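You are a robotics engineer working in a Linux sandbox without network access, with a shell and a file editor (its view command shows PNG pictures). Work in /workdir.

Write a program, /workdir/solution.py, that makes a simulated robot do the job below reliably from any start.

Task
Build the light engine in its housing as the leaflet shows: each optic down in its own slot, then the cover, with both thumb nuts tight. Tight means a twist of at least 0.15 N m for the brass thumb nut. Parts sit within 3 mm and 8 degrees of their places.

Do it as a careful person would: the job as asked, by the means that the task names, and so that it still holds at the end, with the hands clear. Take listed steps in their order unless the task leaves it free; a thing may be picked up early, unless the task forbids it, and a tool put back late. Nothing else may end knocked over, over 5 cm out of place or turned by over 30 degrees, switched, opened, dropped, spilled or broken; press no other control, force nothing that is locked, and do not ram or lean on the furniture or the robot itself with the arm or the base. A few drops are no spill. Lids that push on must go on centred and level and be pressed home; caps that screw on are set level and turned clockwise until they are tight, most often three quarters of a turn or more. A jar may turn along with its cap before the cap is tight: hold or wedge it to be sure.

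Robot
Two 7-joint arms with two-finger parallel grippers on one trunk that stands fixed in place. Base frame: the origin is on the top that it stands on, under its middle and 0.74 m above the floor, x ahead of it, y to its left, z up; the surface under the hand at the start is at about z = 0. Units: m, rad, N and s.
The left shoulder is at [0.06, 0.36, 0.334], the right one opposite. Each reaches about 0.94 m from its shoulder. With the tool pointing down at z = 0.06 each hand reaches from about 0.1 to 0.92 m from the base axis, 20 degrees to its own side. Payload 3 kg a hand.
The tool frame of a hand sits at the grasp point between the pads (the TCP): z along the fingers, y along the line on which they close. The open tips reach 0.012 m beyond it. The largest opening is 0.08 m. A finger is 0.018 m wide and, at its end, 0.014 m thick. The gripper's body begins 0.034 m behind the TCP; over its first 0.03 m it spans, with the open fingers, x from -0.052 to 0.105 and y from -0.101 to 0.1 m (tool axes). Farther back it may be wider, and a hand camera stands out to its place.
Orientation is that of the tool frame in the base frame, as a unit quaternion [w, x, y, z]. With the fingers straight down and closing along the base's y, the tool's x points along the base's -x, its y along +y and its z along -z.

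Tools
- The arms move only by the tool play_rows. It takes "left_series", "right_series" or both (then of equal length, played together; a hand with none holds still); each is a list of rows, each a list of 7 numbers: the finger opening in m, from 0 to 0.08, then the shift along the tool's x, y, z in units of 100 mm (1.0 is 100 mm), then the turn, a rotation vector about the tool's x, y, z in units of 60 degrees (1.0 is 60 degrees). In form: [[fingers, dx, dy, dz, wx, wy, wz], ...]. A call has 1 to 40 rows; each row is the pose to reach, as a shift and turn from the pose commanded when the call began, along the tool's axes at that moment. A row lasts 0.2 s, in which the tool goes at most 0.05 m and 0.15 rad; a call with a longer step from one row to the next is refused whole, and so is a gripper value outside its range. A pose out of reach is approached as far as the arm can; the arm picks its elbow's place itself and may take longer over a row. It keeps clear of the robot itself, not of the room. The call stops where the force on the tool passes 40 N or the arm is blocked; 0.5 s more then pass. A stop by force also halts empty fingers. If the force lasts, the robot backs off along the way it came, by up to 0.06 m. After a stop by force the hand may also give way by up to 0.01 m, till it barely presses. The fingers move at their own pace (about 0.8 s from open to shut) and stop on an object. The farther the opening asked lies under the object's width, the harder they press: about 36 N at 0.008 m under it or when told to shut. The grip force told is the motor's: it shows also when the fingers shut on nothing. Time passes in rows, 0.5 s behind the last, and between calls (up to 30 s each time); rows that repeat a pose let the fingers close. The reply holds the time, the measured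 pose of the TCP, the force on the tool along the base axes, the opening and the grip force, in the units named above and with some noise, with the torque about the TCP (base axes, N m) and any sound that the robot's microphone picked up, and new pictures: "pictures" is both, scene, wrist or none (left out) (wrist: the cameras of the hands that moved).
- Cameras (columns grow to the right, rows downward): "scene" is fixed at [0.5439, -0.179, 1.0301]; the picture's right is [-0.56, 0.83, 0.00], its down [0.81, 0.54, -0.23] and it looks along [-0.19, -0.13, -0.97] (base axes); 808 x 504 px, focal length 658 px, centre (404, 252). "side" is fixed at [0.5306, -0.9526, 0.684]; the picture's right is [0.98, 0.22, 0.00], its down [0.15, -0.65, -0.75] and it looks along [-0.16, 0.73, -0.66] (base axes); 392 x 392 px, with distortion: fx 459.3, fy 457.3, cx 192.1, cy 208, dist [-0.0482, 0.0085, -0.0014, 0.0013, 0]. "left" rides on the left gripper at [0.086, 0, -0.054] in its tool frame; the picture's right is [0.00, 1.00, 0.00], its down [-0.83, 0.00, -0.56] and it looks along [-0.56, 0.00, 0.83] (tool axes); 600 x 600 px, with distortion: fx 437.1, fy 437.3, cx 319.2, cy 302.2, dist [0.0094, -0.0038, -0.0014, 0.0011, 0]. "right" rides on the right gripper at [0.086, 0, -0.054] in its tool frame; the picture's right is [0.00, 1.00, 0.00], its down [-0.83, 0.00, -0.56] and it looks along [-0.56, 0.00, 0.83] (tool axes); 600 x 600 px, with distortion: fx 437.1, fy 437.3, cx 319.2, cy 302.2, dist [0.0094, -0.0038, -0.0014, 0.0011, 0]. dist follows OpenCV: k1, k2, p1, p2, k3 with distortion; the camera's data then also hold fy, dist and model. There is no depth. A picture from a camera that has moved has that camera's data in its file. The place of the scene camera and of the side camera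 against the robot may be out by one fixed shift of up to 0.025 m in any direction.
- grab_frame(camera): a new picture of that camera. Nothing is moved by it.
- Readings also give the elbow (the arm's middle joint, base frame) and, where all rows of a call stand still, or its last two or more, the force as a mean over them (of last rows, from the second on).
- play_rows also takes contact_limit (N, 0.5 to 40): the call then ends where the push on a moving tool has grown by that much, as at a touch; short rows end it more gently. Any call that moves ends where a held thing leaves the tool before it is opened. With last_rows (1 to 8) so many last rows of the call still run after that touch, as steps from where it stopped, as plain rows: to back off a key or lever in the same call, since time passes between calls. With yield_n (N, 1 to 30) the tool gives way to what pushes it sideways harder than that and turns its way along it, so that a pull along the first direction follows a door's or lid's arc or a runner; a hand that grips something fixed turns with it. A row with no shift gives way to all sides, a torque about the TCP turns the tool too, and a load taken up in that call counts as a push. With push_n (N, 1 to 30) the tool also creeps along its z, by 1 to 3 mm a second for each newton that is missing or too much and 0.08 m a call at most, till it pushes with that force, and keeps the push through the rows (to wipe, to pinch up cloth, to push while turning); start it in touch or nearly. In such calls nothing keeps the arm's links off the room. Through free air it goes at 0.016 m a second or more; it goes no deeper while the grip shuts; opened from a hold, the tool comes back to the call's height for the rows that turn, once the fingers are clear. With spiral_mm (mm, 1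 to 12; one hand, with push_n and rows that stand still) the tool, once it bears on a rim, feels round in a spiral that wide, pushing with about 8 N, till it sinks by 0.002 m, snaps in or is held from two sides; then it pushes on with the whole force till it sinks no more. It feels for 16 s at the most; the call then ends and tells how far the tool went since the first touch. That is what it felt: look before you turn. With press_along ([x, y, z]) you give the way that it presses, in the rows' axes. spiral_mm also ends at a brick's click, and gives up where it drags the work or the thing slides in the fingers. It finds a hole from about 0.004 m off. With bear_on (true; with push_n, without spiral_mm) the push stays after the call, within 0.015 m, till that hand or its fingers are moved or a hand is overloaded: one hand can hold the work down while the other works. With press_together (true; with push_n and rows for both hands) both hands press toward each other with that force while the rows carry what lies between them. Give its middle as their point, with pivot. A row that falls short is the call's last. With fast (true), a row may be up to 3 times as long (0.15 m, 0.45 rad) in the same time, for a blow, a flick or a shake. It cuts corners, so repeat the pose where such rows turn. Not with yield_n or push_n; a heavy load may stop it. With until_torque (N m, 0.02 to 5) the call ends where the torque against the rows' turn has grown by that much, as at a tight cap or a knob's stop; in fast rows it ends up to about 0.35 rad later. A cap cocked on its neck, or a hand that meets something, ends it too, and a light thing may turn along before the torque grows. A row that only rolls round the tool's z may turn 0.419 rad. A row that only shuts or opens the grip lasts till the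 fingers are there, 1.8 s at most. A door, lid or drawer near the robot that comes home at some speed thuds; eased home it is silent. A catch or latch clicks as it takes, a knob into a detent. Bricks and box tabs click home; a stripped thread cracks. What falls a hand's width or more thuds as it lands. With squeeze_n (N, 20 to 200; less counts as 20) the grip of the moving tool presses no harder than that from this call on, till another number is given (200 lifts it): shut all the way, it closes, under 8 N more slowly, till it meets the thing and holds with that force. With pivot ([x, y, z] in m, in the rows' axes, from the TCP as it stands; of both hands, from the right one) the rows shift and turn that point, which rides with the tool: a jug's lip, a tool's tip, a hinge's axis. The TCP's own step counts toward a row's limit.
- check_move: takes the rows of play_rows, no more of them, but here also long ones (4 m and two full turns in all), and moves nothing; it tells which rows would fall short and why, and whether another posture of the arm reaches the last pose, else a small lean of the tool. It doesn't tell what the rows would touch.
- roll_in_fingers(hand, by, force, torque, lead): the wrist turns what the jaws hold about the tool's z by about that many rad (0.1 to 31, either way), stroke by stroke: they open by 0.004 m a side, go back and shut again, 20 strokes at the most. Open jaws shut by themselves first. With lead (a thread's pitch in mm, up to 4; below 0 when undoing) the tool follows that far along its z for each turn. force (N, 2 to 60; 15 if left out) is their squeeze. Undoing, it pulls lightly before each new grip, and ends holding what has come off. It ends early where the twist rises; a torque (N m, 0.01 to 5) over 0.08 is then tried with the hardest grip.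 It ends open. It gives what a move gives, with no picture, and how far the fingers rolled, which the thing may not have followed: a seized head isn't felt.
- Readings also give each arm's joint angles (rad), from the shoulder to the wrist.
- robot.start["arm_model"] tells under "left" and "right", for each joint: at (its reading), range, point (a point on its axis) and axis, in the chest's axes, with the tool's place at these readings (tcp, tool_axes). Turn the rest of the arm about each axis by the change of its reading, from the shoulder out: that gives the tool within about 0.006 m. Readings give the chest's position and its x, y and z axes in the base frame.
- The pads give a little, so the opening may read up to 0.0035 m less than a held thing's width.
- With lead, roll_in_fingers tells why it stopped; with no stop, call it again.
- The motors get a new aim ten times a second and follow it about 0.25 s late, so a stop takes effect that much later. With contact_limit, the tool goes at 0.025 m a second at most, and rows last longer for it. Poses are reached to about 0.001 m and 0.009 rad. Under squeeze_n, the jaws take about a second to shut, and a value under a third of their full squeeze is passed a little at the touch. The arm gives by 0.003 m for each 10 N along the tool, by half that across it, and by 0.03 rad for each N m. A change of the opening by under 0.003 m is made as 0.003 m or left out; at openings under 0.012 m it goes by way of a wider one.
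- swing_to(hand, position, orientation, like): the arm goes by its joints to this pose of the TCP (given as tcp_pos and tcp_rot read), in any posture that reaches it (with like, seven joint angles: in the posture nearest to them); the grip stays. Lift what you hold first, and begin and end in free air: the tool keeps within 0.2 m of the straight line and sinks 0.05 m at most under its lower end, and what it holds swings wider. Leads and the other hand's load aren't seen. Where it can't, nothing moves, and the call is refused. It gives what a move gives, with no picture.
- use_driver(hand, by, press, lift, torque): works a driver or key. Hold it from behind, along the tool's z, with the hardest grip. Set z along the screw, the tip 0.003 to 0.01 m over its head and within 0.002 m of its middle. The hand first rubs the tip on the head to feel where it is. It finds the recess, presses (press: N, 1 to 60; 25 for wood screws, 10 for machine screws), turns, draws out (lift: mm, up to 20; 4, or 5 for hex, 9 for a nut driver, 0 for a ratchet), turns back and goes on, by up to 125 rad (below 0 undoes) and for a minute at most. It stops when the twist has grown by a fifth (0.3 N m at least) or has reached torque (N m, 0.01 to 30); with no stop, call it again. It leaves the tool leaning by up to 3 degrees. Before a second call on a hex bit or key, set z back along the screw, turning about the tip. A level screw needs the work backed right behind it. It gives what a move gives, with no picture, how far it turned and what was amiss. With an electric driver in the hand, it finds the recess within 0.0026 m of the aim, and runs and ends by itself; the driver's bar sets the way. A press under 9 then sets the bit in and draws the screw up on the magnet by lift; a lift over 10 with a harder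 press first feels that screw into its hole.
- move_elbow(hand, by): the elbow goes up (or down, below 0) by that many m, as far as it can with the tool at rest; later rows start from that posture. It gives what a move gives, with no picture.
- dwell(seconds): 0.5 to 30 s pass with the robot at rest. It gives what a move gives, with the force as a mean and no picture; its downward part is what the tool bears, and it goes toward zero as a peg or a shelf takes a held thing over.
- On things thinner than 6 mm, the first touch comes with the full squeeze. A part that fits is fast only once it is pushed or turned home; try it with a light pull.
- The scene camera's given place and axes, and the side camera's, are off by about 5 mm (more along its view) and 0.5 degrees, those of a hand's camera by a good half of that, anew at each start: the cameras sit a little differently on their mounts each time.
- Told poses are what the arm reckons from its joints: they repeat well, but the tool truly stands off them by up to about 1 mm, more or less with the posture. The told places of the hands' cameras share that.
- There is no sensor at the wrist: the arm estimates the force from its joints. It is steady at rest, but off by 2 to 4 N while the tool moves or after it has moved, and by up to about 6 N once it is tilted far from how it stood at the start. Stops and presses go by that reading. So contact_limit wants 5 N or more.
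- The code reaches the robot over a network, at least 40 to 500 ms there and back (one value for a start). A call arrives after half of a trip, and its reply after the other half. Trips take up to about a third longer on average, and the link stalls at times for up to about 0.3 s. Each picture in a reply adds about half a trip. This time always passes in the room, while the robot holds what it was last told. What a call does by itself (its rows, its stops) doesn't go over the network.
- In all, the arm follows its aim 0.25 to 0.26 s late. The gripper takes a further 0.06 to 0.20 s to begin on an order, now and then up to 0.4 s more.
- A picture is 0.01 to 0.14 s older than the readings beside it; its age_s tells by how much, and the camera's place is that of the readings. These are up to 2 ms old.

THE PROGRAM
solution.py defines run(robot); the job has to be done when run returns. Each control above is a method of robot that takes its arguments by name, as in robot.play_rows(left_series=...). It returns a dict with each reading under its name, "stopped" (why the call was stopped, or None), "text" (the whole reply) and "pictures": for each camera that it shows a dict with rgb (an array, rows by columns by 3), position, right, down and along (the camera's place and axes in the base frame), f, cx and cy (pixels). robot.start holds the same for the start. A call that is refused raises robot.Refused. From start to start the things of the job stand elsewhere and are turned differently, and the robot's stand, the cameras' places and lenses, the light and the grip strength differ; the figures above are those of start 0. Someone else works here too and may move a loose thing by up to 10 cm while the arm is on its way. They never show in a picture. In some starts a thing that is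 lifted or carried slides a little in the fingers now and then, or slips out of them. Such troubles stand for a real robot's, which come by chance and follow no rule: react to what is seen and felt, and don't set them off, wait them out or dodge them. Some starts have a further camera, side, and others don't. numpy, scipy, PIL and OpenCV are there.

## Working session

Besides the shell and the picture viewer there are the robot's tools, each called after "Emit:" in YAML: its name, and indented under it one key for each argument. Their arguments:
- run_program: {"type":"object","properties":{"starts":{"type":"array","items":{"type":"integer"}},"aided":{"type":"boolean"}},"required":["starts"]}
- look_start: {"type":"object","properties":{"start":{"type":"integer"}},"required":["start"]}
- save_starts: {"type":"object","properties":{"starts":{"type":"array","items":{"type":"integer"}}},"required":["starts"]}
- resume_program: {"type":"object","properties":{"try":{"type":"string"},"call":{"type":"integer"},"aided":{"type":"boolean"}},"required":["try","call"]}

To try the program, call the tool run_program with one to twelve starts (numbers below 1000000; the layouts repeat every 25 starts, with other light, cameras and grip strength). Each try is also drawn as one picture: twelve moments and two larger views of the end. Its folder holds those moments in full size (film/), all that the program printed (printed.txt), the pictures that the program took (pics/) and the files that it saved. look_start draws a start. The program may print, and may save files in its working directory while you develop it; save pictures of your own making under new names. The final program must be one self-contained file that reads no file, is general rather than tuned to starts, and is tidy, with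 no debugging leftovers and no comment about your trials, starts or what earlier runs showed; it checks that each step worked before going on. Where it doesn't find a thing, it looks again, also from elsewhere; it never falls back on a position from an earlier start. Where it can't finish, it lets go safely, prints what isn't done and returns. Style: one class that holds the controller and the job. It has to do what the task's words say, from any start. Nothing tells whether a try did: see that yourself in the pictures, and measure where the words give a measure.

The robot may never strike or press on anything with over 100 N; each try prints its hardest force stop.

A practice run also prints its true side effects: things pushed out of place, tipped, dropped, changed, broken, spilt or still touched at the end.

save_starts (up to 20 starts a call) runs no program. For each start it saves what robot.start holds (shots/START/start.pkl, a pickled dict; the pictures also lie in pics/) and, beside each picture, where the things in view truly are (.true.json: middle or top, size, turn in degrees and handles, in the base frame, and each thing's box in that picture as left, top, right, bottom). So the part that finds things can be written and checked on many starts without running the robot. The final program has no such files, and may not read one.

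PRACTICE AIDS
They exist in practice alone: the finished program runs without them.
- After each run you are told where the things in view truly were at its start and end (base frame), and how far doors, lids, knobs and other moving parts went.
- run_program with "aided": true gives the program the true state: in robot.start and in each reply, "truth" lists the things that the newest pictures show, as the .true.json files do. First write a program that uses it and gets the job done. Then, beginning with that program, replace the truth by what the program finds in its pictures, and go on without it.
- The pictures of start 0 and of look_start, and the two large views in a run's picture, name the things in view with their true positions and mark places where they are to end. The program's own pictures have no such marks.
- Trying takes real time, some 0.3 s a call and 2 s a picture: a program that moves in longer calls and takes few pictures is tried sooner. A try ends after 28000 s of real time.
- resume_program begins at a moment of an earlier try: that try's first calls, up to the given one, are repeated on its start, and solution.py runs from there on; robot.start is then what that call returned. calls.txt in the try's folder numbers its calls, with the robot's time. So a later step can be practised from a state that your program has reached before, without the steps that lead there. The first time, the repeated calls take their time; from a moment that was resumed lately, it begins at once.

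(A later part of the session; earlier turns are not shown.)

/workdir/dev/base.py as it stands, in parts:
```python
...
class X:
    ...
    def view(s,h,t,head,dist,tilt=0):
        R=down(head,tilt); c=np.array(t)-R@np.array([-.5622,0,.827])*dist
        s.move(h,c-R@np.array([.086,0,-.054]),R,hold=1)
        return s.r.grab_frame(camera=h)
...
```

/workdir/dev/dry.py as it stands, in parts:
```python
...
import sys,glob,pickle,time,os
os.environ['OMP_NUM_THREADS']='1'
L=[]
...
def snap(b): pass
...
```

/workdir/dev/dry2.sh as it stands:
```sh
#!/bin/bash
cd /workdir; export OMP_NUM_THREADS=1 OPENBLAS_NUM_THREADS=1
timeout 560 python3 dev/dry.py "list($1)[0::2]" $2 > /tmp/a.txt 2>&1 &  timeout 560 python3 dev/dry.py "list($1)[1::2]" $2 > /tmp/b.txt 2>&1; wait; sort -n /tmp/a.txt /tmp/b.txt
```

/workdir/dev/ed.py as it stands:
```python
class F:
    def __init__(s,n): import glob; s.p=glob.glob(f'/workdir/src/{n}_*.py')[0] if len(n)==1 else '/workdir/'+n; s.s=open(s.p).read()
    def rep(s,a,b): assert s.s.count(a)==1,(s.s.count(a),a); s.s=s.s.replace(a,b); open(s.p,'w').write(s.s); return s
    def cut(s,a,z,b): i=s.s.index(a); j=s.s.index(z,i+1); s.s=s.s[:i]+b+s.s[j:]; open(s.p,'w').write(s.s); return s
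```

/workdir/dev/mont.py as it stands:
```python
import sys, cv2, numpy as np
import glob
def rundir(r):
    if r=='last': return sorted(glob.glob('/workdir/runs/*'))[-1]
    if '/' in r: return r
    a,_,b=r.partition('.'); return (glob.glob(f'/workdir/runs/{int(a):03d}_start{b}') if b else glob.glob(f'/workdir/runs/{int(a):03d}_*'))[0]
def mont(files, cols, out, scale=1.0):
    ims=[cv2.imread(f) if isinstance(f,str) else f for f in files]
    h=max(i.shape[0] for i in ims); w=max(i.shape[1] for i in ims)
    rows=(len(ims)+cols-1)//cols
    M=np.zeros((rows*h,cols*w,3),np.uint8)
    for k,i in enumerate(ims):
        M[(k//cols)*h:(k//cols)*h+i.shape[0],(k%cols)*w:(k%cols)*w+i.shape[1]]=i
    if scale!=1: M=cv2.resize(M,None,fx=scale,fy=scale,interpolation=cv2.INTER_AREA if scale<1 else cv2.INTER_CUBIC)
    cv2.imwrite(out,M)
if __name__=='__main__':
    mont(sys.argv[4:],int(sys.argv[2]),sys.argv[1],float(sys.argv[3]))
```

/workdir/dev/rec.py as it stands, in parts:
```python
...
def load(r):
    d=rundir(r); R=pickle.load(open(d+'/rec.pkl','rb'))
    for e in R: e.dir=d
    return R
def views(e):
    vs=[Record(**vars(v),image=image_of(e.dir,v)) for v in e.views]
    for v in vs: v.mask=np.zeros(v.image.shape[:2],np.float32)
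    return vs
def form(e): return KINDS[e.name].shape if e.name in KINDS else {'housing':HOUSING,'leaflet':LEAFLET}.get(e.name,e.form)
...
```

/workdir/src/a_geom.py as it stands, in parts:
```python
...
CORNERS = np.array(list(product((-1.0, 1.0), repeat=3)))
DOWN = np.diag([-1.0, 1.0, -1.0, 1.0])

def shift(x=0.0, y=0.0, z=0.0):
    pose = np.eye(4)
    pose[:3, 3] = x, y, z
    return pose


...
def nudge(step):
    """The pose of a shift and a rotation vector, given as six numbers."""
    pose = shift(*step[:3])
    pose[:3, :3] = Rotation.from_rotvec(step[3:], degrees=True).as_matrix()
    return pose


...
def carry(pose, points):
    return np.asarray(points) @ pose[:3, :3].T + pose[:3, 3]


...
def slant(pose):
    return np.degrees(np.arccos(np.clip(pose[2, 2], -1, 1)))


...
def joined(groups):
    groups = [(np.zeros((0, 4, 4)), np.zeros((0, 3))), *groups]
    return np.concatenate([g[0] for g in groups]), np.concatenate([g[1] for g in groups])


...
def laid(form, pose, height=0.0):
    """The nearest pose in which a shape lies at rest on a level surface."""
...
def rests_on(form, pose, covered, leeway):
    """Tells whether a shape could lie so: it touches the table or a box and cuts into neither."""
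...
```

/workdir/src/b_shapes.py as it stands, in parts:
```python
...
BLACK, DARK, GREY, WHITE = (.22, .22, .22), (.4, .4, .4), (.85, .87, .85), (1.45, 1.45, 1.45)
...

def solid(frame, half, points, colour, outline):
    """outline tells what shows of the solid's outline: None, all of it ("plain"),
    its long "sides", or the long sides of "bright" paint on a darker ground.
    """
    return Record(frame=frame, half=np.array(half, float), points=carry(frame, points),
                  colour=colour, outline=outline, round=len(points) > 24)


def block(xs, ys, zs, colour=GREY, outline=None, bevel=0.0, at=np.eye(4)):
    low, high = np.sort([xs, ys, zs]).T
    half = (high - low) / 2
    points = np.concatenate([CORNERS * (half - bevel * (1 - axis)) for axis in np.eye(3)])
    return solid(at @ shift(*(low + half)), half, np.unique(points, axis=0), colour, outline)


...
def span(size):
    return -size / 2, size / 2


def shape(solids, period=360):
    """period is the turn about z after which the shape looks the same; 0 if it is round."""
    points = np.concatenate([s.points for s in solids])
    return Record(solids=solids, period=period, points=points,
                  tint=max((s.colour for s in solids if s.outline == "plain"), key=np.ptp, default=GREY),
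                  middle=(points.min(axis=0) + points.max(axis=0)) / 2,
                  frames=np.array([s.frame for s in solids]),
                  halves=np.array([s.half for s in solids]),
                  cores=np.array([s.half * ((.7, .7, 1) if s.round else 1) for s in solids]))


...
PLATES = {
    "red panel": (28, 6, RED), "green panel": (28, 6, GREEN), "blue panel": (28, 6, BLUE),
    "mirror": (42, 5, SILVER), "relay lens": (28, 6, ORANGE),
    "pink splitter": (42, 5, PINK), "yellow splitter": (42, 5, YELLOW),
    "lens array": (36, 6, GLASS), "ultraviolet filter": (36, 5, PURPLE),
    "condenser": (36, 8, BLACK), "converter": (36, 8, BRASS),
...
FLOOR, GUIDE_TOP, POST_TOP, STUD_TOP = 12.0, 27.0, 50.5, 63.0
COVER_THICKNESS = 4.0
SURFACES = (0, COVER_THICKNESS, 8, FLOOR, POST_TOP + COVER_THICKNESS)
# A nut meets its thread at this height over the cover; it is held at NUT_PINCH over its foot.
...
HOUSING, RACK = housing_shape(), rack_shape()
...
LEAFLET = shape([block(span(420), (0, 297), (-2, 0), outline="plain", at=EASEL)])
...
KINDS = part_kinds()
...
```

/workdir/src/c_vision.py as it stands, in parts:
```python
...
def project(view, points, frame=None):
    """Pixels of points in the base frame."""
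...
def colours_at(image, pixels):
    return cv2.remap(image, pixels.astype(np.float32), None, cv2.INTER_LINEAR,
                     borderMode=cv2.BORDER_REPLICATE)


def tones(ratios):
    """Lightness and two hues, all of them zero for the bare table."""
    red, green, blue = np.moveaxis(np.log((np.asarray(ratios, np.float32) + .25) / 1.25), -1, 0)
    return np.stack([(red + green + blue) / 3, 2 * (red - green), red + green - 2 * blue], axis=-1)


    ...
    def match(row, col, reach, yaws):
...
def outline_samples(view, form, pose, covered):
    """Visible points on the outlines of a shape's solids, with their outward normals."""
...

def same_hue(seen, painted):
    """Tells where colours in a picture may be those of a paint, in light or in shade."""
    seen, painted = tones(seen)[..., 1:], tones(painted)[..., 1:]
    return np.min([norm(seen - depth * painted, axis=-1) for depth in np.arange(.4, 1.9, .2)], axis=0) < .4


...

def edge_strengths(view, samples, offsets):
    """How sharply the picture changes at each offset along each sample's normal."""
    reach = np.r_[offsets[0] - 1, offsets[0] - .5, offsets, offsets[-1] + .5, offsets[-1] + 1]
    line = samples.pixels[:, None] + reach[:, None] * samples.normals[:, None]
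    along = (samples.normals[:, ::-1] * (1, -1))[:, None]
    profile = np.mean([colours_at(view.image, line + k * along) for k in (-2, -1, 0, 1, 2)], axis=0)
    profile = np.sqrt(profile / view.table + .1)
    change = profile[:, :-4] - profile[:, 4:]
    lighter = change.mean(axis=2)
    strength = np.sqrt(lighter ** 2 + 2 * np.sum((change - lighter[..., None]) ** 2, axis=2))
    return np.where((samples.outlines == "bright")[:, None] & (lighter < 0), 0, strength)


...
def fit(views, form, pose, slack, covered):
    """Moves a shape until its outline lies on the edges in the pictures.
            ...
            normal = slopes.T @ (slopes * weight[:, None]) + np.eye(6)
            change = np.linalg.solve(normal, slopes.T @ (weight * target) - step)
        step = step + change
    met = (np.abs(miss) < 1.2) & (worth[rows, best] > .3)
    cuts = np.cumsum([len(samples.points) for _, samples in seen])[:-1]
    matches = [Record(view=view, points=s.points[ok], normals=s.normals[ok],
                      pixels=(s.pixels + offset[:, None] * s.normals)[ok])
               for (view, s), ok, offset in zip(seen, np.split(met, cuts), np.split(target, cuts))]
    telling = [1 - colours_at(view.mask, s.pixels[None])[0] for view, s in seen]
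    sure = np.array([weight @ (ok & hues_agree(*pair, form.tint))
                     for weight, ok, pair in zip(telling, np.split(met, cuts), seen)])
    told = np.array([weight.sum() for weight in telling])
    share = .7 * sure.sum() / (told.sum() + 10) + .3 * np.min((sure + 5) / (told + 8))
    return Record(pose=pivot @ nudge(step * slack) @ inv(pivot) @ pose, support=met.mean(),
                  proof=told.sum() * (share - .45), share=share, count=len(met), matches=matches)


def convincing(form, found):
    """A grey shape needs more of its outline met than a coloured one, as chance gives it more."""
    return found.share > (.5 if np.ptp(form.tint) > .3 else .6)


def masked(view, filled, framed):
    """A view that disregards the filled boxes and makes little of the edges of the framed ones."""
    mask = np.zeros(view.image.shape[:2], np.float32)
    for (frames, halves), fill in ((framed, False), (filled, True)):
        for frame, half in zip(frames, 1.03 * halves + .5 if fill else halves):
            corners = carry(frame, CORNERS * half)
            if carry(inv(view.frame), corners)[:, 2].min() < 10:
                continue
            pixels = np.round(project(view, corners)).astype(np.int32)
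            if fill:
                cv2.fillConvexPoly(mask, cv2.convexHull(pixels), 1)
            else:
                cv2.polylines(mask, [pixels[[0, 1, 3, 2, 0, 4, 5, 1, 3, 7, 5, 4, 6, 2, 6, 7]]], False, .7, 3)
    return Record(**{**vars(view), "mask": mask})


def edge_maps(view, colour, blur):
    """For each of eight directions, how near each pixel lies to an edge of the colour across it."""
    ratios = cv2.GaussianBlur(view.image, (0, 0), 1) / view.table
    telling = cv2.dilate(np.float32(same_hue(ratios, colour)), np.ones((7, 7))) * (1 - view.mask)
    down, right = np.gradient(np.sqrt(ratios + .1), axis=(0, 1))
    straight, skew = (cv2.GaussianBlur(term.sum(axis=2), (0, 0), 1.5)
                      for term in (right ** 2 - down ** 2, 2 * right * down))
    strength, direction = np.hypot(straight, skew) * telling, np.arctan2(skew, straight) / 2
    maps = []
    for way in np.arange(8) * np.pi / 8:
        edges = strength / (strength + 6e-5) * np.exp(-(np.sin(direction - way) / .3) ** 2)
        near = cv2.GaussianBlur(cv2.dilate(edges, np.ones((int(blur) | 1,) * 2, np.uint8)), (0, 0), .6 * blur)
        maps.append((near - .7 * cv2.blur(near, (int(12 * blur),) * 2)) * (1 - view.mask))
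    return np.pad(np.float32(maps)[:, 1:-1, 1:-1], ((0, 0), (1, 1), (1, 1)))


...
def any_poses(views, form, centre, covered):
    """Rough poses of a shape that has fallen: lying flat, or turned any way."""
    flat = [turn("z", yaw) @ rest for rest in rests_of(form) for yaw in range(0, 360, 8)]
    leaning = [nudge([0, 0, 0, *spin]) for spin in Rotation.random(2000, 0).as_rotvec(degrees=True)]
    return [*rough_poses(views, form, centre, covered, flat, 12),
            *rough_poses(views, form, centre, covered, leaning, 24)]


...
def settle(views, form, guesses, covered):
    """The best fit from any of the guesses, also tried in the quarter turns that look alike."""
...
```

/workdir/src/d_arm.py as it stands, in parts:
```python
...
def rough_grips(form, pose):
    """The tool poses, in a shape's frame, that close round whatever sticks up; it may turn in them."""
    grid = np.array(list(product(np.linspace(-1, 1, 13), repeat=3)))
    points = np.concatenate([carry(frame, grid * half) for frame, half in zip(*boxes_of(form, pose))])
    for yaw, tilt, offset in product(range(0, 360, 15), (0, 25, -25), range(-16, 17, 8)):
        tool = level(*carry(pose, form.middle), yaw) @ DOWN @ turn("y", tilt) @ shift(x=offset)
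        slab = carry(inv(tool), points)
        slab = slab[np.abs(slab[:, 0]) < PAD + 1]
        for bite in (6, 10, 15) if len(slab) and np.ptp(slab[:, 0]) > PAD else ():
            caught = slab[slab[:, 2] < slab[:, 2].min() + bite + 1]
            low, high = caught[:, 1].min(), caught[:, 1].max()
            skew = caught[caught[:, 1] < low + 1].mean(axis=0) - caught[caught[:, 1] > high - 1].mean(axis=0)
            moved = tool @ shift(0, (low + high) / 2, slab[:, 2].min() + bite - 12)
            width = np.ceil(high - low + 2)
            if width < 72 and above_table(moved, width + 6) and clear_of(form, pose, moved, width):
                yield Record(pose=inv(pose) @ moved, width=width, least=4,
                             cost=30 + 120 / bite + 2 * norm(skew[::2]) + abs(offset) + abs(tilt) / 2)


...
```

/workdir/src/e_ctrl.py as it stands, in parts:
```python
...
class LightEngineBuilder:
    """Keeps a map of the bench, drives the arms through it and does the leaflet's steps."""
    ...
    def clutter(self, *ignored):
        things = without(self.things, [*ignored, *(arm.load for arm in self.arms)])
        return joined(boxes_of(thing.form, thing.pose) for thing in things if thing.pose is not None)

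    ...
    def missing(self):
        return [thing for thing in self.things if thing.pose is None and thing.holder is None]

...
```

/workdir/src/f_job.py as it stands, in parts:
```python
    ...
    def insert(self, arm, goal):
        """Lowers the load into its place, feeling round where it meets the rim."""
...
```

View /workdir/view/m1.png

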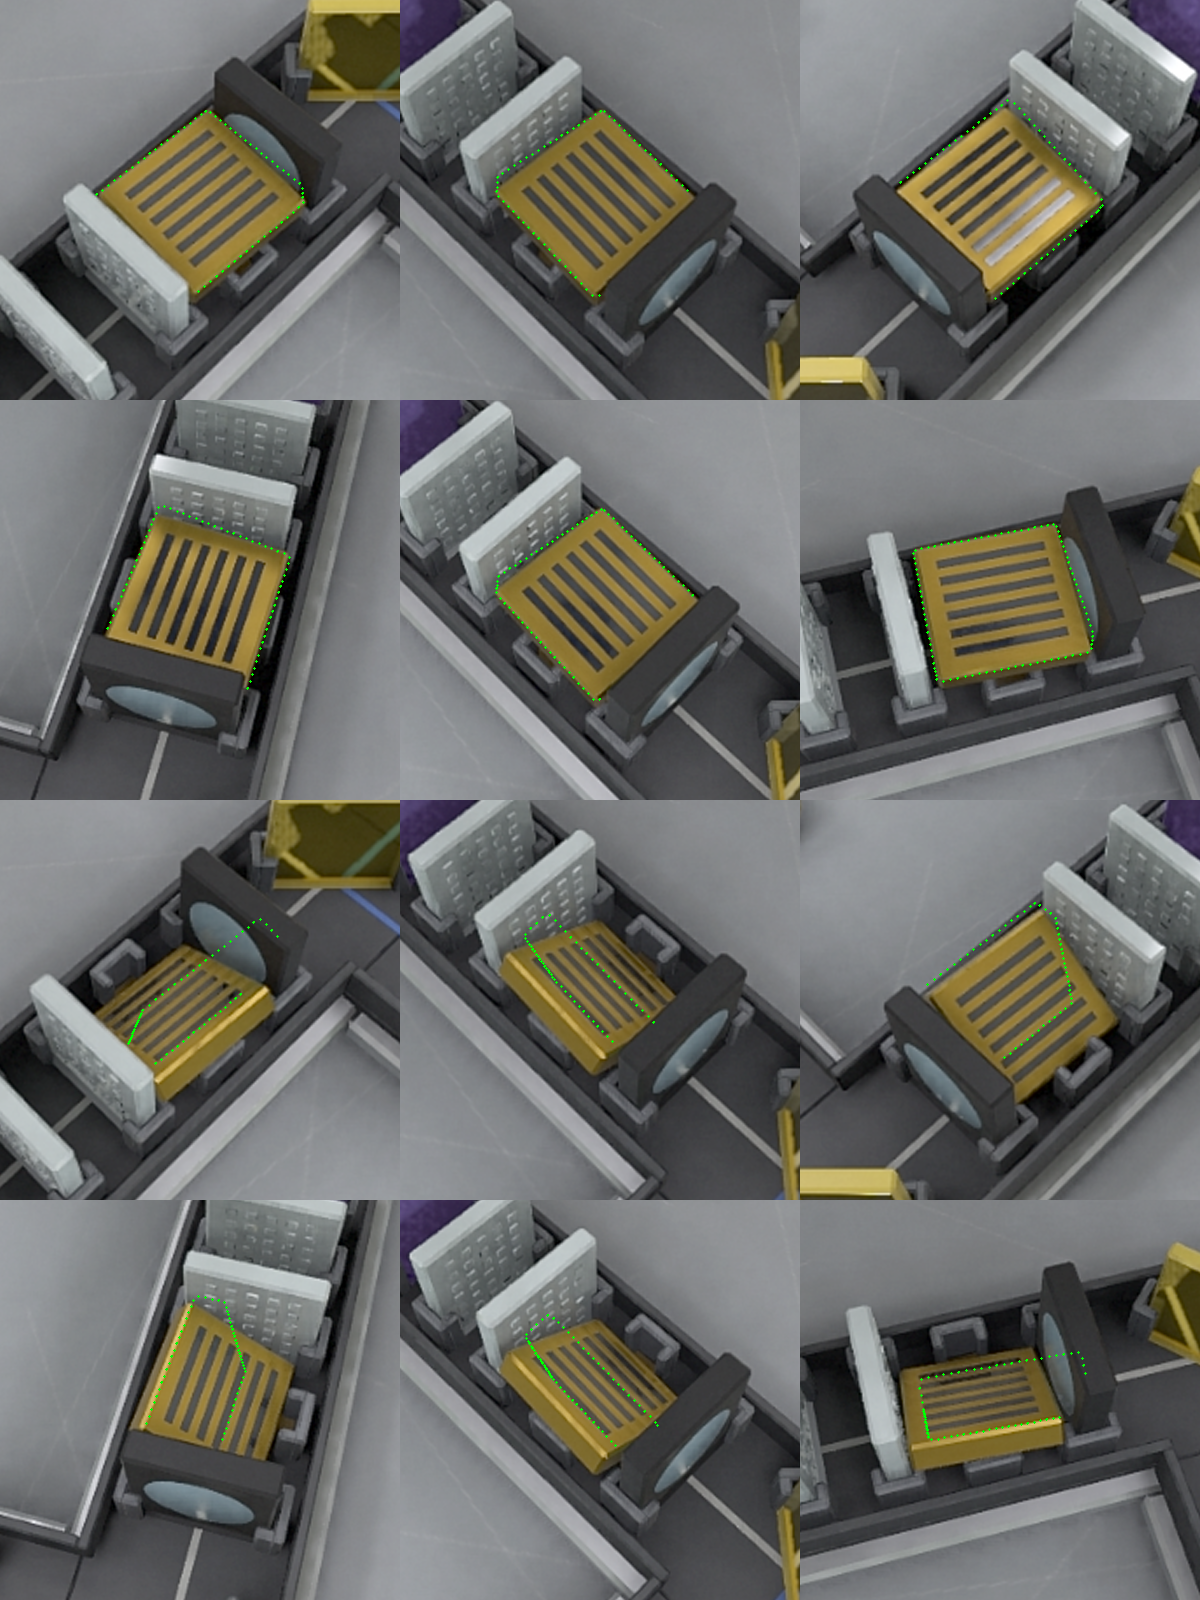

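```bash
cd /workdir && cat dev/dry6.py | head -30; cat > dev/mkcases.py <<'E'
import sys,re,os; sys.path.insert(0,'/workdir/dev')
from rec import *
log=lambda *a:None
exec(open('/workdir/src/e_ctrl.py').read()+'\n'+open('/workdir/src/f_job.py').read())
os.makedirs('/workdir/dev/cases',exist_ok=True)
for r in sys.argv[1:]:
    d=rundir(r)
    if not os.path.exists(d+'/rec.pkl') or len(glob.glob(d+'/pics/*.png'))<20: print(r,'gone'); continue
    R=load(r); S=pickle.load(open(d+'/snap.pkl','rb')); n=0; why=''
    for l in open(d+'/log.txt'):
        if 'SETBACK' in l: why='slip' if 'slipped' in l else 'miss' if 'close' in l else 'other'
        if ' option ' in l: why=''
        m=re.match(r'(\d+) examined ([a-z ]+) \d',l)
        if not m: continue
        c,name=int(m[1]),m[2]
        es=[e for e in R if e.op=='fit' and e.name==name and e.call<=c]
        if not es or c-es[-1].call>12: continue
        e=max(es[-6:],key=lambda e:e.support*e.count)
        b=LightEngineBuilder.__new__(LightEngineBuilder); vars(b).update(pickle.loads(S[max(k for k in S if k<=c-2)]))
        for t in b.things: t.form=KINDS[t.name].shape if t.name in KINDS else {"housing":HOUSING,"rack":RACK,"leaflet":LEAFLET}[t.name]
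        ps_=[t for t in b.missing() if t.name==name]
        if not ps_ or not ps_[0].guesses: continue
        part=ps_[0]; vs=views(e)
        filled=b.clutter(b.housing,b.rack,*(p for p in b.parts if p.name=='cover'))
        for v in vs: v.png=cv2.imencode('.png',v.image.astype(np.uint8))[1]; del v.image,v.mask
        centre=carry(part.guesses[0],part.form.middle); centre[2]=15
        pickle.dump(Record(name=name,why=why,views=vs,covered=e.covered,filled=filled,framed=b.clutter(),guesses=part.guesses,centre=centre,out=e.out,housing=b.housing.pose,line=l),open(f'/workdir/dev/cases/{r}.{c}.pkl','wb')); n+=1
    print(r,n,flush=True)
E
(python3 dev/mkcases.py 39.25 39.51 39.28 39.29 39.31 39.32 39.33 39.35 39.37 39.41 39.45 39.39 > /tmp/o1 2>&1 & python3 dev/mkcases.py 43.57 43.64 43.76 43.50 43.63 43.68 43.70 43.71 43.72 43.55 43.61 43.52 > /tmp/o2 2>&1; wait); cat /tmp/o1 /tmp/o2 | tr '\n' ';'; du -sh dev/cases; ls dev | tr '\n' ' '
```

```text
# snapshot with arms: from dry6 import *; b=load('37.14',358)
import sys; sys.path.insert(0,'/workdir/dev')
from dry import *
from mont import rundir
def load(run,call):
    S=pickle.loads(pickle.load(open(rundir(run)+'/snap.pkl','rb'))[call]); b=make(int(run.split('.')[1])%25)
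    for t,o in zip(b.things,S['things']):
        t.pose,t.holder,t.guesses=o.pose,o.holder,o.guesses
        if o.holder is not None: t.holder=t.home
        if o.place is not None: t.place=next(p for n,p in STEPS if np.allclose(p,o.place))
    for a,o in zip(b.arms,S['arms']): vars(a).update(vars(o))
    b.main=b.arms[S['main'].side=='right']; b.active=b.arms[S['active'].side=='right']
    return b
def snaps(run): return list(pickle.load(open(rundir(run)+'/snap.pkl','rb')))
39.25 5;39.51 13;39.28 3;39.29 4;39.31 0;39.32 29;39.33 4;39.35 4;39.37 6;39.41 6;39.45 2;39.39 18;43.57 5;43.64 5;43.76 7;43.50 5;43.63 4;43.68 4;43.70 0;43.71 11;43.72 1;43.55 14;43.61 4;43.52 2;265M	dev/cases
_blob.py _rate.py base.py blob.py cal0.py cal6.npy cal6.pkl cam.py cases drops.py dry.py dry2.sh dry3.py dry4.sh dry5.py dry6.py ed.py elb.py fk.py full.py hooks.py knurl.py lay.py layouts.pkl lg.sh mkcases.py mont.py o2.py o3.py o4.py off.py ortho.py rec.py show.py six.py t1.py t10.py t11.py t11.sh t12.py t13.py t14.py t15.py t16.py t2.py t3.py t4.py t5.py t6.py t7.py t8.py t9.py w2.py w3.py why.py x1.py x10.py x11.py x12.py x2.py x3.py x4.py x5.py x6.py x7.py x8.py x9.py 
```

```bash
cd /workdir && cat > dev/cs.py <<'E'
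import sys,os; sys.path.insert(0,'/workdir/dev')
os.environ['OMP_NUM_THREADS']=os.environ['OPENBLAS_NUM_THREADS']='1'
import off
from off import *
cv2.setNumThreads(1)
def names(): return sorted((os.path.basename(f)[:-4] for f in glob.glob('/workdir/dev/cases/*.pkl')),key=lambda n:tuple(map(int,n.split('.'))))
def case(n):
    c=pickle.load(open(f'/workdir/dev/cases/{n}.pkl','rb')); c.id=n
    for v in c.views: v.image=cv2.imdecode(v.png,1).astype(np.float32)
    c.views=[masked(v,joined([c.filled,v.robot]),c.framed) for v in c.views]; c.form=KINDS[c.name].shape
    return c
def pic(c,v,pose,size=200,text='',f=None):
    f=f or c.form; m=carry(pose,f.middle); cc=project(v,m); h=.8*np.ptp(f.points,axis=0).max()*v.fx/norm(m-v.frame[:3,3]); z=size/2/h
    M=np.array([[z,0,size/2-z*cc[0]],[0,z,size/2-z*cc[1]]]); im=cv2.warpAffine((255*(v.image[...,::-1]/255)**.7).astype(np.uint8),M,(size,size),flags=cv2.INTER_CUBIC)
    for p in outline_samples(v,f,pose,joined([c.covered,v.robot])).pixels: cv2.circle(im,tuple(np.round((M[:,:2]@p+M[:,2])*4).astype(int).tolist()),2+size//200,(0,255,0),-1,8,2)
    im=im[::-1,::-1].copy(); cv2.putText(im,text,(2,12),0,.42,(0,255,255),1); return im
def hard(c):
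    z=carry(c.out,c.form.points)[:,2].min(); up=min(slant(c.out),180-slant(c.out))<4
    return not(up and (z<2 or c.name in PLATES and z<14 and c.why!='miss')) and not c.line.split()[-1]=='None'
E
python3 - <<'E'
import sys; sys.path.insert(0,'/workdir/dev')
from cs import *
ims=[];H=[]
for n in names():
    c=case(n)
    if hard(c) and not(n.startswith('39.32') and int(n.split('.')[2])>1200):
        H.append(n); ims.append(pic(c,c.views[-1],c.out,200,n+' '+' '.join(c.line.split('[')[0].split()[-3:])))
print(len(H),' '.join(H)); mont(ims,8,'/workdir/view/m1.png')
E
```

```text
41 39.25.452 39.29.742 39.32.249 39.32.276 39.32.312 39.32.347 39.32.382 39.32.422 39.32.461 39.32.497 39.32.536 39.32.557 39.32.594 39.32.624 39.32.654 39.32.881 39.32.978 39.32.1032 39.32.1147 39.33.670 39.35.463 39.37.427 39.37.460 39.37.502 39.39.1265 43.50.449 43.55.91 43.55.115 43.55.144 43.55.820 43.55.909 43.71.283 43.71.422 43.71.450 43.71.469 43.71.488 43.71.507 43.71.526 43.71.555 43.71.625 43.71.654
```

View /workdir/view/m1.png

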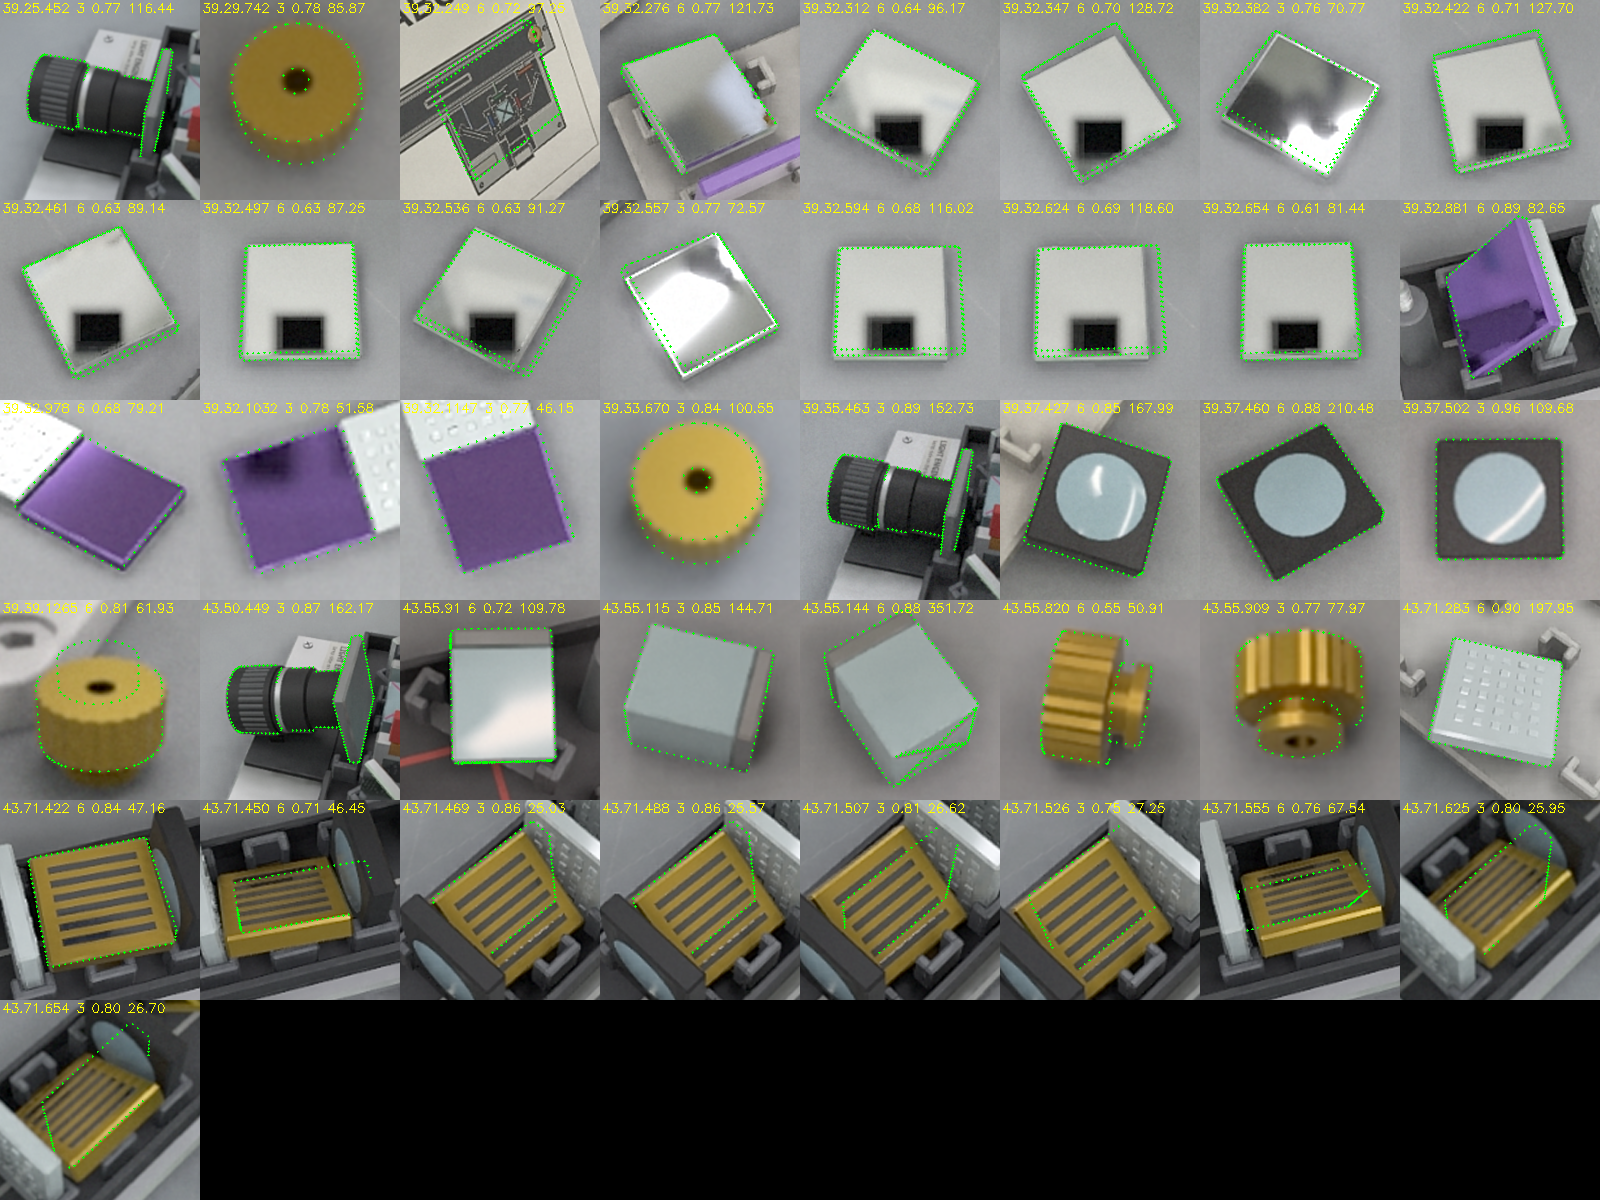

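```bash
cd /workdir && python3 - <<'E'
import sys; sys.path.insert(0,'dev')
from ed import *
c=F('c')
c.cut('def same_hue(','def edge_strengths','''def same_hue(seen, painted, faintest=.4):
    """Tells where colours in a picture may be those of a paint, in light or in shade."""
    seen, painted = tones(seen)[..., 1:], tones(painted)[..., 1:]
    depth = np.sum(seen * painted, axis=-1) / (np.sum(painted ** 2, axis=-1) + 1e-9)
    return norm(seen - np.clip(depth, faintest, 1.8)[..., None] * painted, axis=-1) < .4


def hues_agree(view, samples, form, pose):
    """Tells for each sample whether the right hue shows inside the outline, and a bold one ends there."""
    inner = samples.pixels[:, None] - np.c_[2:5] * samples.normals[:, None]
    outer = samples.pixels[:, None] + np.c_[4:16:2] * samples.normals[:, None]
    within, around = (colours_at(view.image, pixels) / view.table for pixels in (inner, outer))
    sides = ConvexHull(project(view, carry(pose, form.points))).equations
    beside = np.max(outer @ sides[:, :2].T + sides[:, 2], axis=-1) > 3
    spills = form.bold & (np.sum(beside & same_hue(around, form.tint, .6), axis=1) > 1)
    right = same_hue(within.mean(axis=1), samples.colours) | same_hue(within.mean(axis=1), form.tint)
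    return right & ~spills | (samples.outlines != "plain")


''')
c.rep('hues_agree(*pair, form.tint)','hues_agree(*pair, form, current)')
c.rep('(.5 if np.ptp(form.tint) > .3 else .6)','(.5 if form.bold else .6)')
c.cut('    for (frames, halves), fill in ((framed','    return Record(**{**vars(view), "mask"','''    for frame, half in zip(*framed):
        corners = carry(frame, CORNERS * half)
        if carry(inv(view.frame), corners)[:, 2].min() > 10:
            pixels = np.round(project(view, corners)).astype(np.int32)
            cv2.polylines(mask, [pixels[[0, 1, 3, 2, 0, 4, 5, 1, 3, 7, 5, 4, 6, 2, 6, 7]]], False, .7, 3)
    for frame, half in zip(*filled):
        points = carry(frame, LATTICE * (1.03 * half + .5))
        points = points[carry(inv(view.frame), points)[:, 2] > 10]
        if len(points):
            cv2.fillConvexPoly(mask, cv2.convexHull(np.round(project(view, points)).astype(np.int32)), 1)
''')
c.rep('''    telling = cv2.dilate(np.float32(same_hue(ratios, colour)), np.ones((7, 7))) * (1 - view.mask)
''','''    near = cv2.dilate(np.float32(same_hue(ratios, colour)), np.ones((7, 7)))
    telling = (near - bold(colour) * cv2.erode(near, np.ones((15, 15)))) * (1 - view.mask)
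''')
F('a').rep('DOWN = np.diag','LATTICE = np.array(list(product(np.linspace(-1, 1, 13), repeat=3)))\nDOWN = np.diag')
F('d').rep('''    grid = np.array(list(product(np.linspace(-1, 1, 13), repeat=3)))
''','').rep('carry(frame, grid * half)','carry(frame, LATTICE * half)')
b=F('b')
b.rep('''    return Record(solids=solids, period=period, points=points,
                  tint=max((s.colour for s in solids if s.outline == "plain"), key=np.ptp, default=GREY),
''','''    tint = max((s.colour for s in solids if s.outline == "plain"), key=np.ptp, default=GREY)
    return Record(solids=solids, period=period, points=points, tint=tint, bold=bold(tint),
''')
b.rep('''def solid(frame''','''def bold(colour):
    return np.ptp(colour) > .3


def solid(frame''')
E
cat > /tmp/e.py <<'E'
import sys; sys.path.insert(0,'/workdir/dev')
from cs import *
def mk(name,inset):
    w,t,c=PLATES[name]; s=[block(span(w),span(t),(0,38),c,"plain",.8)]
    if inset is not None: s+=[block(span(w-2*inset),(y,y),(inset,38-inset),c,"plain") for y in span(t+.2)]
    return shape(s,180)
inset=eval(sys.argv[1]); ims=[]
for n in sys.argv[2:]:
    c=case(n); f=mk(c.name,inset); t=time.time()
    g=any_poses(c.views[:3],f,c.centre,c.covered); t1=time.time()
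    r=settle(c.views[:3],f,c.guesses+g,c.covered); s='%.2f %.0f'%(r.share,r.proof)
    if len(c.views)>3: r=settle(c.views,f,[r.pose],c.covered)
    L=inv(c.housing)@r.pose
    print(n,inset,s,'%.2f %.0f'%(r.share,r.proof),carry(L,f.middle),L[:3,1],L[:3,2],'%.0f+%.0fs'%(t1-t,time.time()-t1),flush=True)
    ims.append(np.vstack([pic(c,v,r.pose,260,n,f) for v in c.views[-3::2]]))
cv2.imwrite(f'/tmp/e{inset}.png',np.hstack(ims))
E
C="43.71.422 43.71.450 43.71.469 43.71.555 43.71.625 43.71.654"; (timeout 570 python3 /tmp/e.py None $C > /tmp/o1 2>&1 & timeout 570 python3 /tmp/e.py .6 $C > /tmp/o2 2>&1; wait); cat /tmp/o1 /tmp/o2; python3 -c "
import cv2,numpy as np
cv2.imwrite('view/m1.png',np.vstack([cv2.imread('/tmp/eNone.png'),cv2.imread('/tmp/e0.6.png')]))"
```

```text
43.71.422 None 0.74 13 0.84 46 [-120.24   69.59   32.64] [-0.    0.19  0.98] [ 1.   -0.06  0.01] 9+31s
43.71.450 None 0.84 20 0.87 47 [-121.89   64.72   24.54] [0.03 0.52 0.86] [-1.    0.06 -0.  ] 9+29s
43.71.469 None 0.79 13 0.79 13 [-121.75   64.8    24.53] [0.04 0.51 0.86] [-1.    0.06  0.01] 9+13s
43.71.555 None 0.82 17 0.88 48 [-120.55   65.13   24.1 ] [ 0.   -0.5  -0.87] [1. 0. 0.] 9+29s
43.71.625 None 0.80 16 0.80 16 [-120.74   65.57   24.71] [-0.    0.49  0.87] [-1.  0. -0.] 9+15s
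43.71.654 None 0.80 15 0.80 15 [-120.6    65.61   24.89] [ 0.01 -0.5  -0.87] [-1.    0.   -0.01] 9+14s
43.71.422 0.6 0.71 22 0.65 52 [-124.16   69.27   30.32] [ 0.05  0.08 -1.  ] [ 1.   -0.07  0.05] 11+36s
43.71.450 0.6 0.85 39 0.87 98 [-121.86   64.72   24.55] [-0.03 -0.52 -0.85] [-1.    0.06  0.  ] 11+35s
43.71.469 0.6 0.85 31 0.85 31 [-121.79   64.8    24.57] [-0.04 -0.52 -0.85] [-1.    0.06  0.  ] 11+16s
43.71.555 0.6 0.82 40 0.87 98 [-120.58   65.15   24.05] [ 0.   -0.51 -0.86] [-1. -0. -0.] 10+36s
43.71.625 0.6 0.60 17 0.60 17 [-122.36   67.09   34.17] [ 0.03  0.36 -0.93] [ 0.02 -0.93 -0.36] 11+17s
43.71.654 0.6 0.73 25 0.73 25 [-120.56   65.69   24.81] [ 0.02 -0.51 -0.86] [-1.    0.   -0.02] 10+17s
```

View /workdir/view/m1.png

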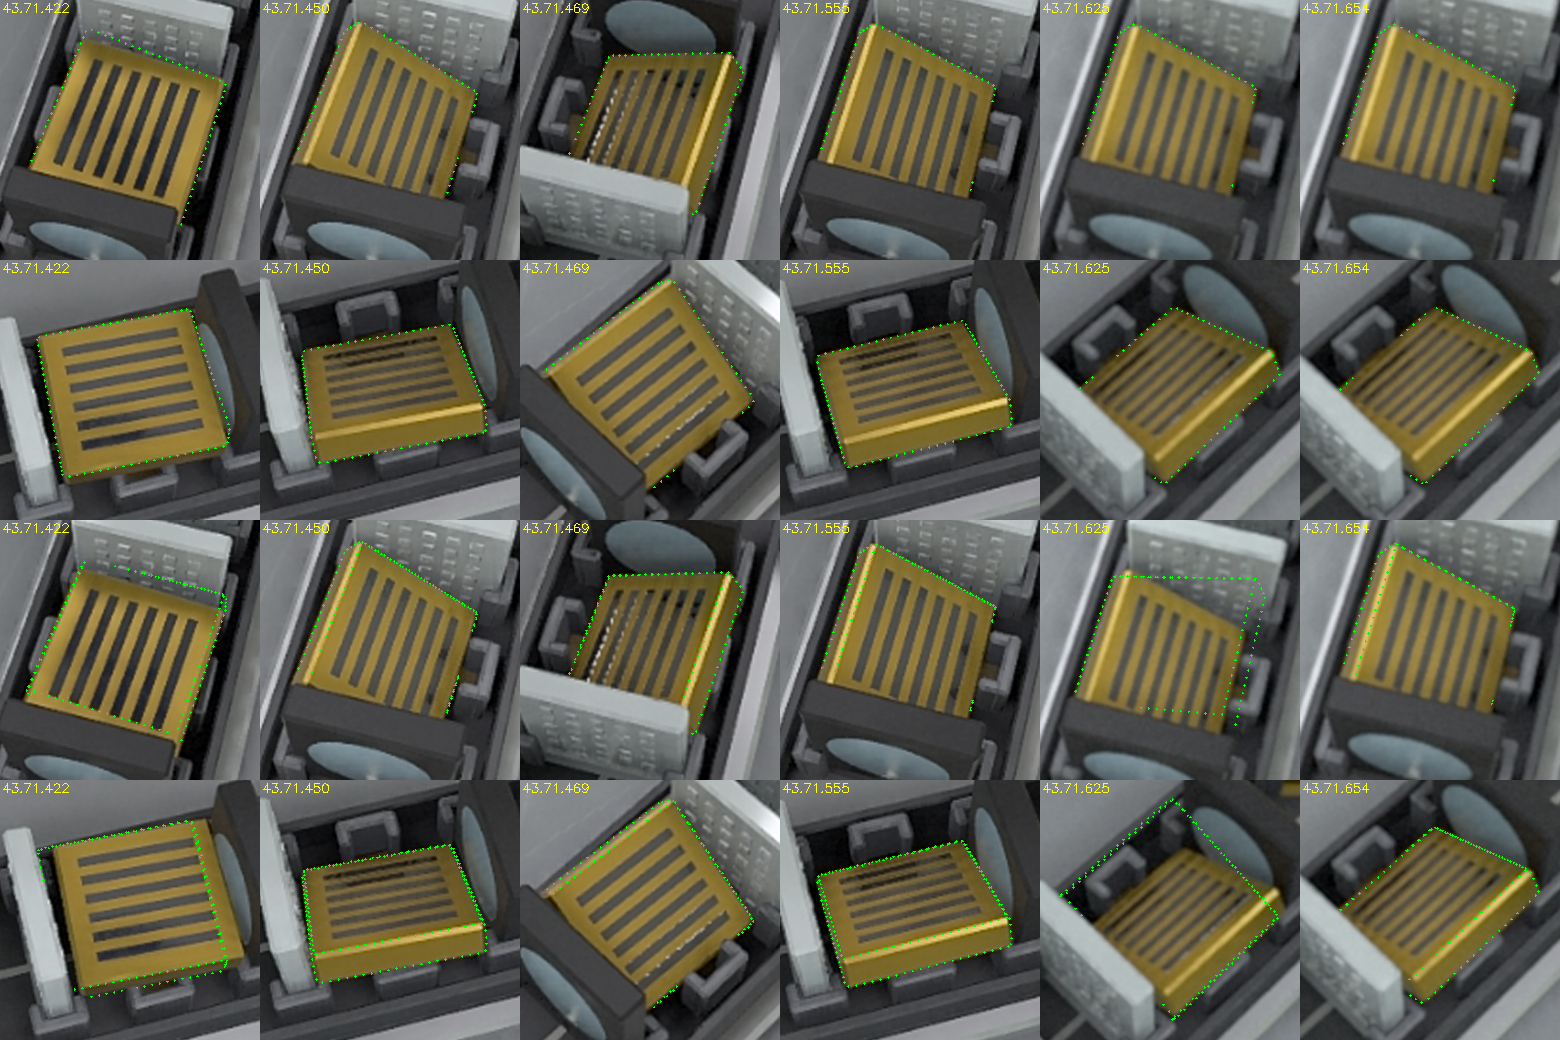

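```bash
cd /workdir && python3 - <<'E'
import sys; sys.path.insert(0,'dev')
from ed import *
c=F('c')
c.cut('    telling = [1 - colours_at(view.mask','    told = ','''    hues = [hues_agree(*pair, form, current) for pair in seen]
    telling = [1 - hue * colours_at(view.mask, s.pixels[None])[0] for hue, (view, s) in zip(hues, seen)]
    sure = np.array([weight @ (ok & hue) for weight, ok, hue in zip(telling, np.split(met, cuts), hues)])
''')
F('b').rep('SURFACES = (0, COVER_THICKNESS, 8, FLOOR, POST_TOP','SURFACES = (0, COVER_THICKNESS, 8, FLOOR, GUIDE_TOP, POST_TOP')
E
cat > /tmp/f.py <<'E'
import sys; sys.path.insert(0,'/workdir/dev')
from cs import *
c=case('43.71.422'); f=c.form; ims=[]; res=[]
dice=np.random.default_rng(0)
for i in range(60):
    p=laid(f,c.out,27)@shift(*f.middle)@nudge(dice.normal(0,1,6)*(1.5,1.5,1.5,4,3,4))@shift(*-f.middle)
    r=fit(c.views,f,p,(.7,.7,.7,2,2,2),c.covered); res.append(r)
res.sort(key=lambda r:-r.proof)
for r in res[:8]+[fit(c.views,f,c.out,(.7,.7,.7,2,2,2),c.covered),settle(c.views,f,[c.out],c.covered)]:
    L=inv(c.housing)@r.pose; print('%.2f %.2f %.0f'%(r.support,r.share,r.proof),carry(L,f.middle),L[:3,1],L[:3,2],rests_on(f,r.pose,c.covered,2.5))
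cv2.imwrite('view/m1.png',np.hstack([pic(c,v,r.pose,400) for v in c.views[2:]]))
E
python3 /tmp/f.py
```

```text
0.83 0.78 42 [-120.16   69.58   32.57] [0.01 0.19 0.98] [-1.    0.06 -0.  ] True
0.91 0.76 36 [-119.97   69.19   30.56] [ 0.04 -0.    1.  ] [-1.    0.05  0.04] True
0.92 0.75 36 [-120.04   69.22   30.54] [0.02 0.01 1.  ] [-1.    0.06  0.01] True
0.92 0.75 36 [-120.05   69.2    30.57] [0.01 0.   1.  ] [-1.    0.06  0.01] True
0.92 0.75 35 [-120.01   69.19   30.55] [ 0.02 -0.    1.  ] [-1.    0.06  0.02] True
0.92 0.75 35 [-120.04   69.19   30.63] [0.01 0.   1.  ] [-1.    0.06  0.01] True
0.92 0.75 35 [-120.09   69.19   30.6 ] [0.01 0.01 1.  ] [-1.    0.06  0.01] True
0.92 0.75 35 [-120.09   69.19   30.62] [0. 0. 1.] [-1.    0.06  0.  ] True
0.85 0.77 42 [-120.24   69.59   32.63] [-0.    0.19  0.98] [-1.    0.06 -0.01] True
0.85 0.78 43 [-120.22   69.59   32.63] [0.   0.19 0.98] [-1.    0.06 -0.01] True
```

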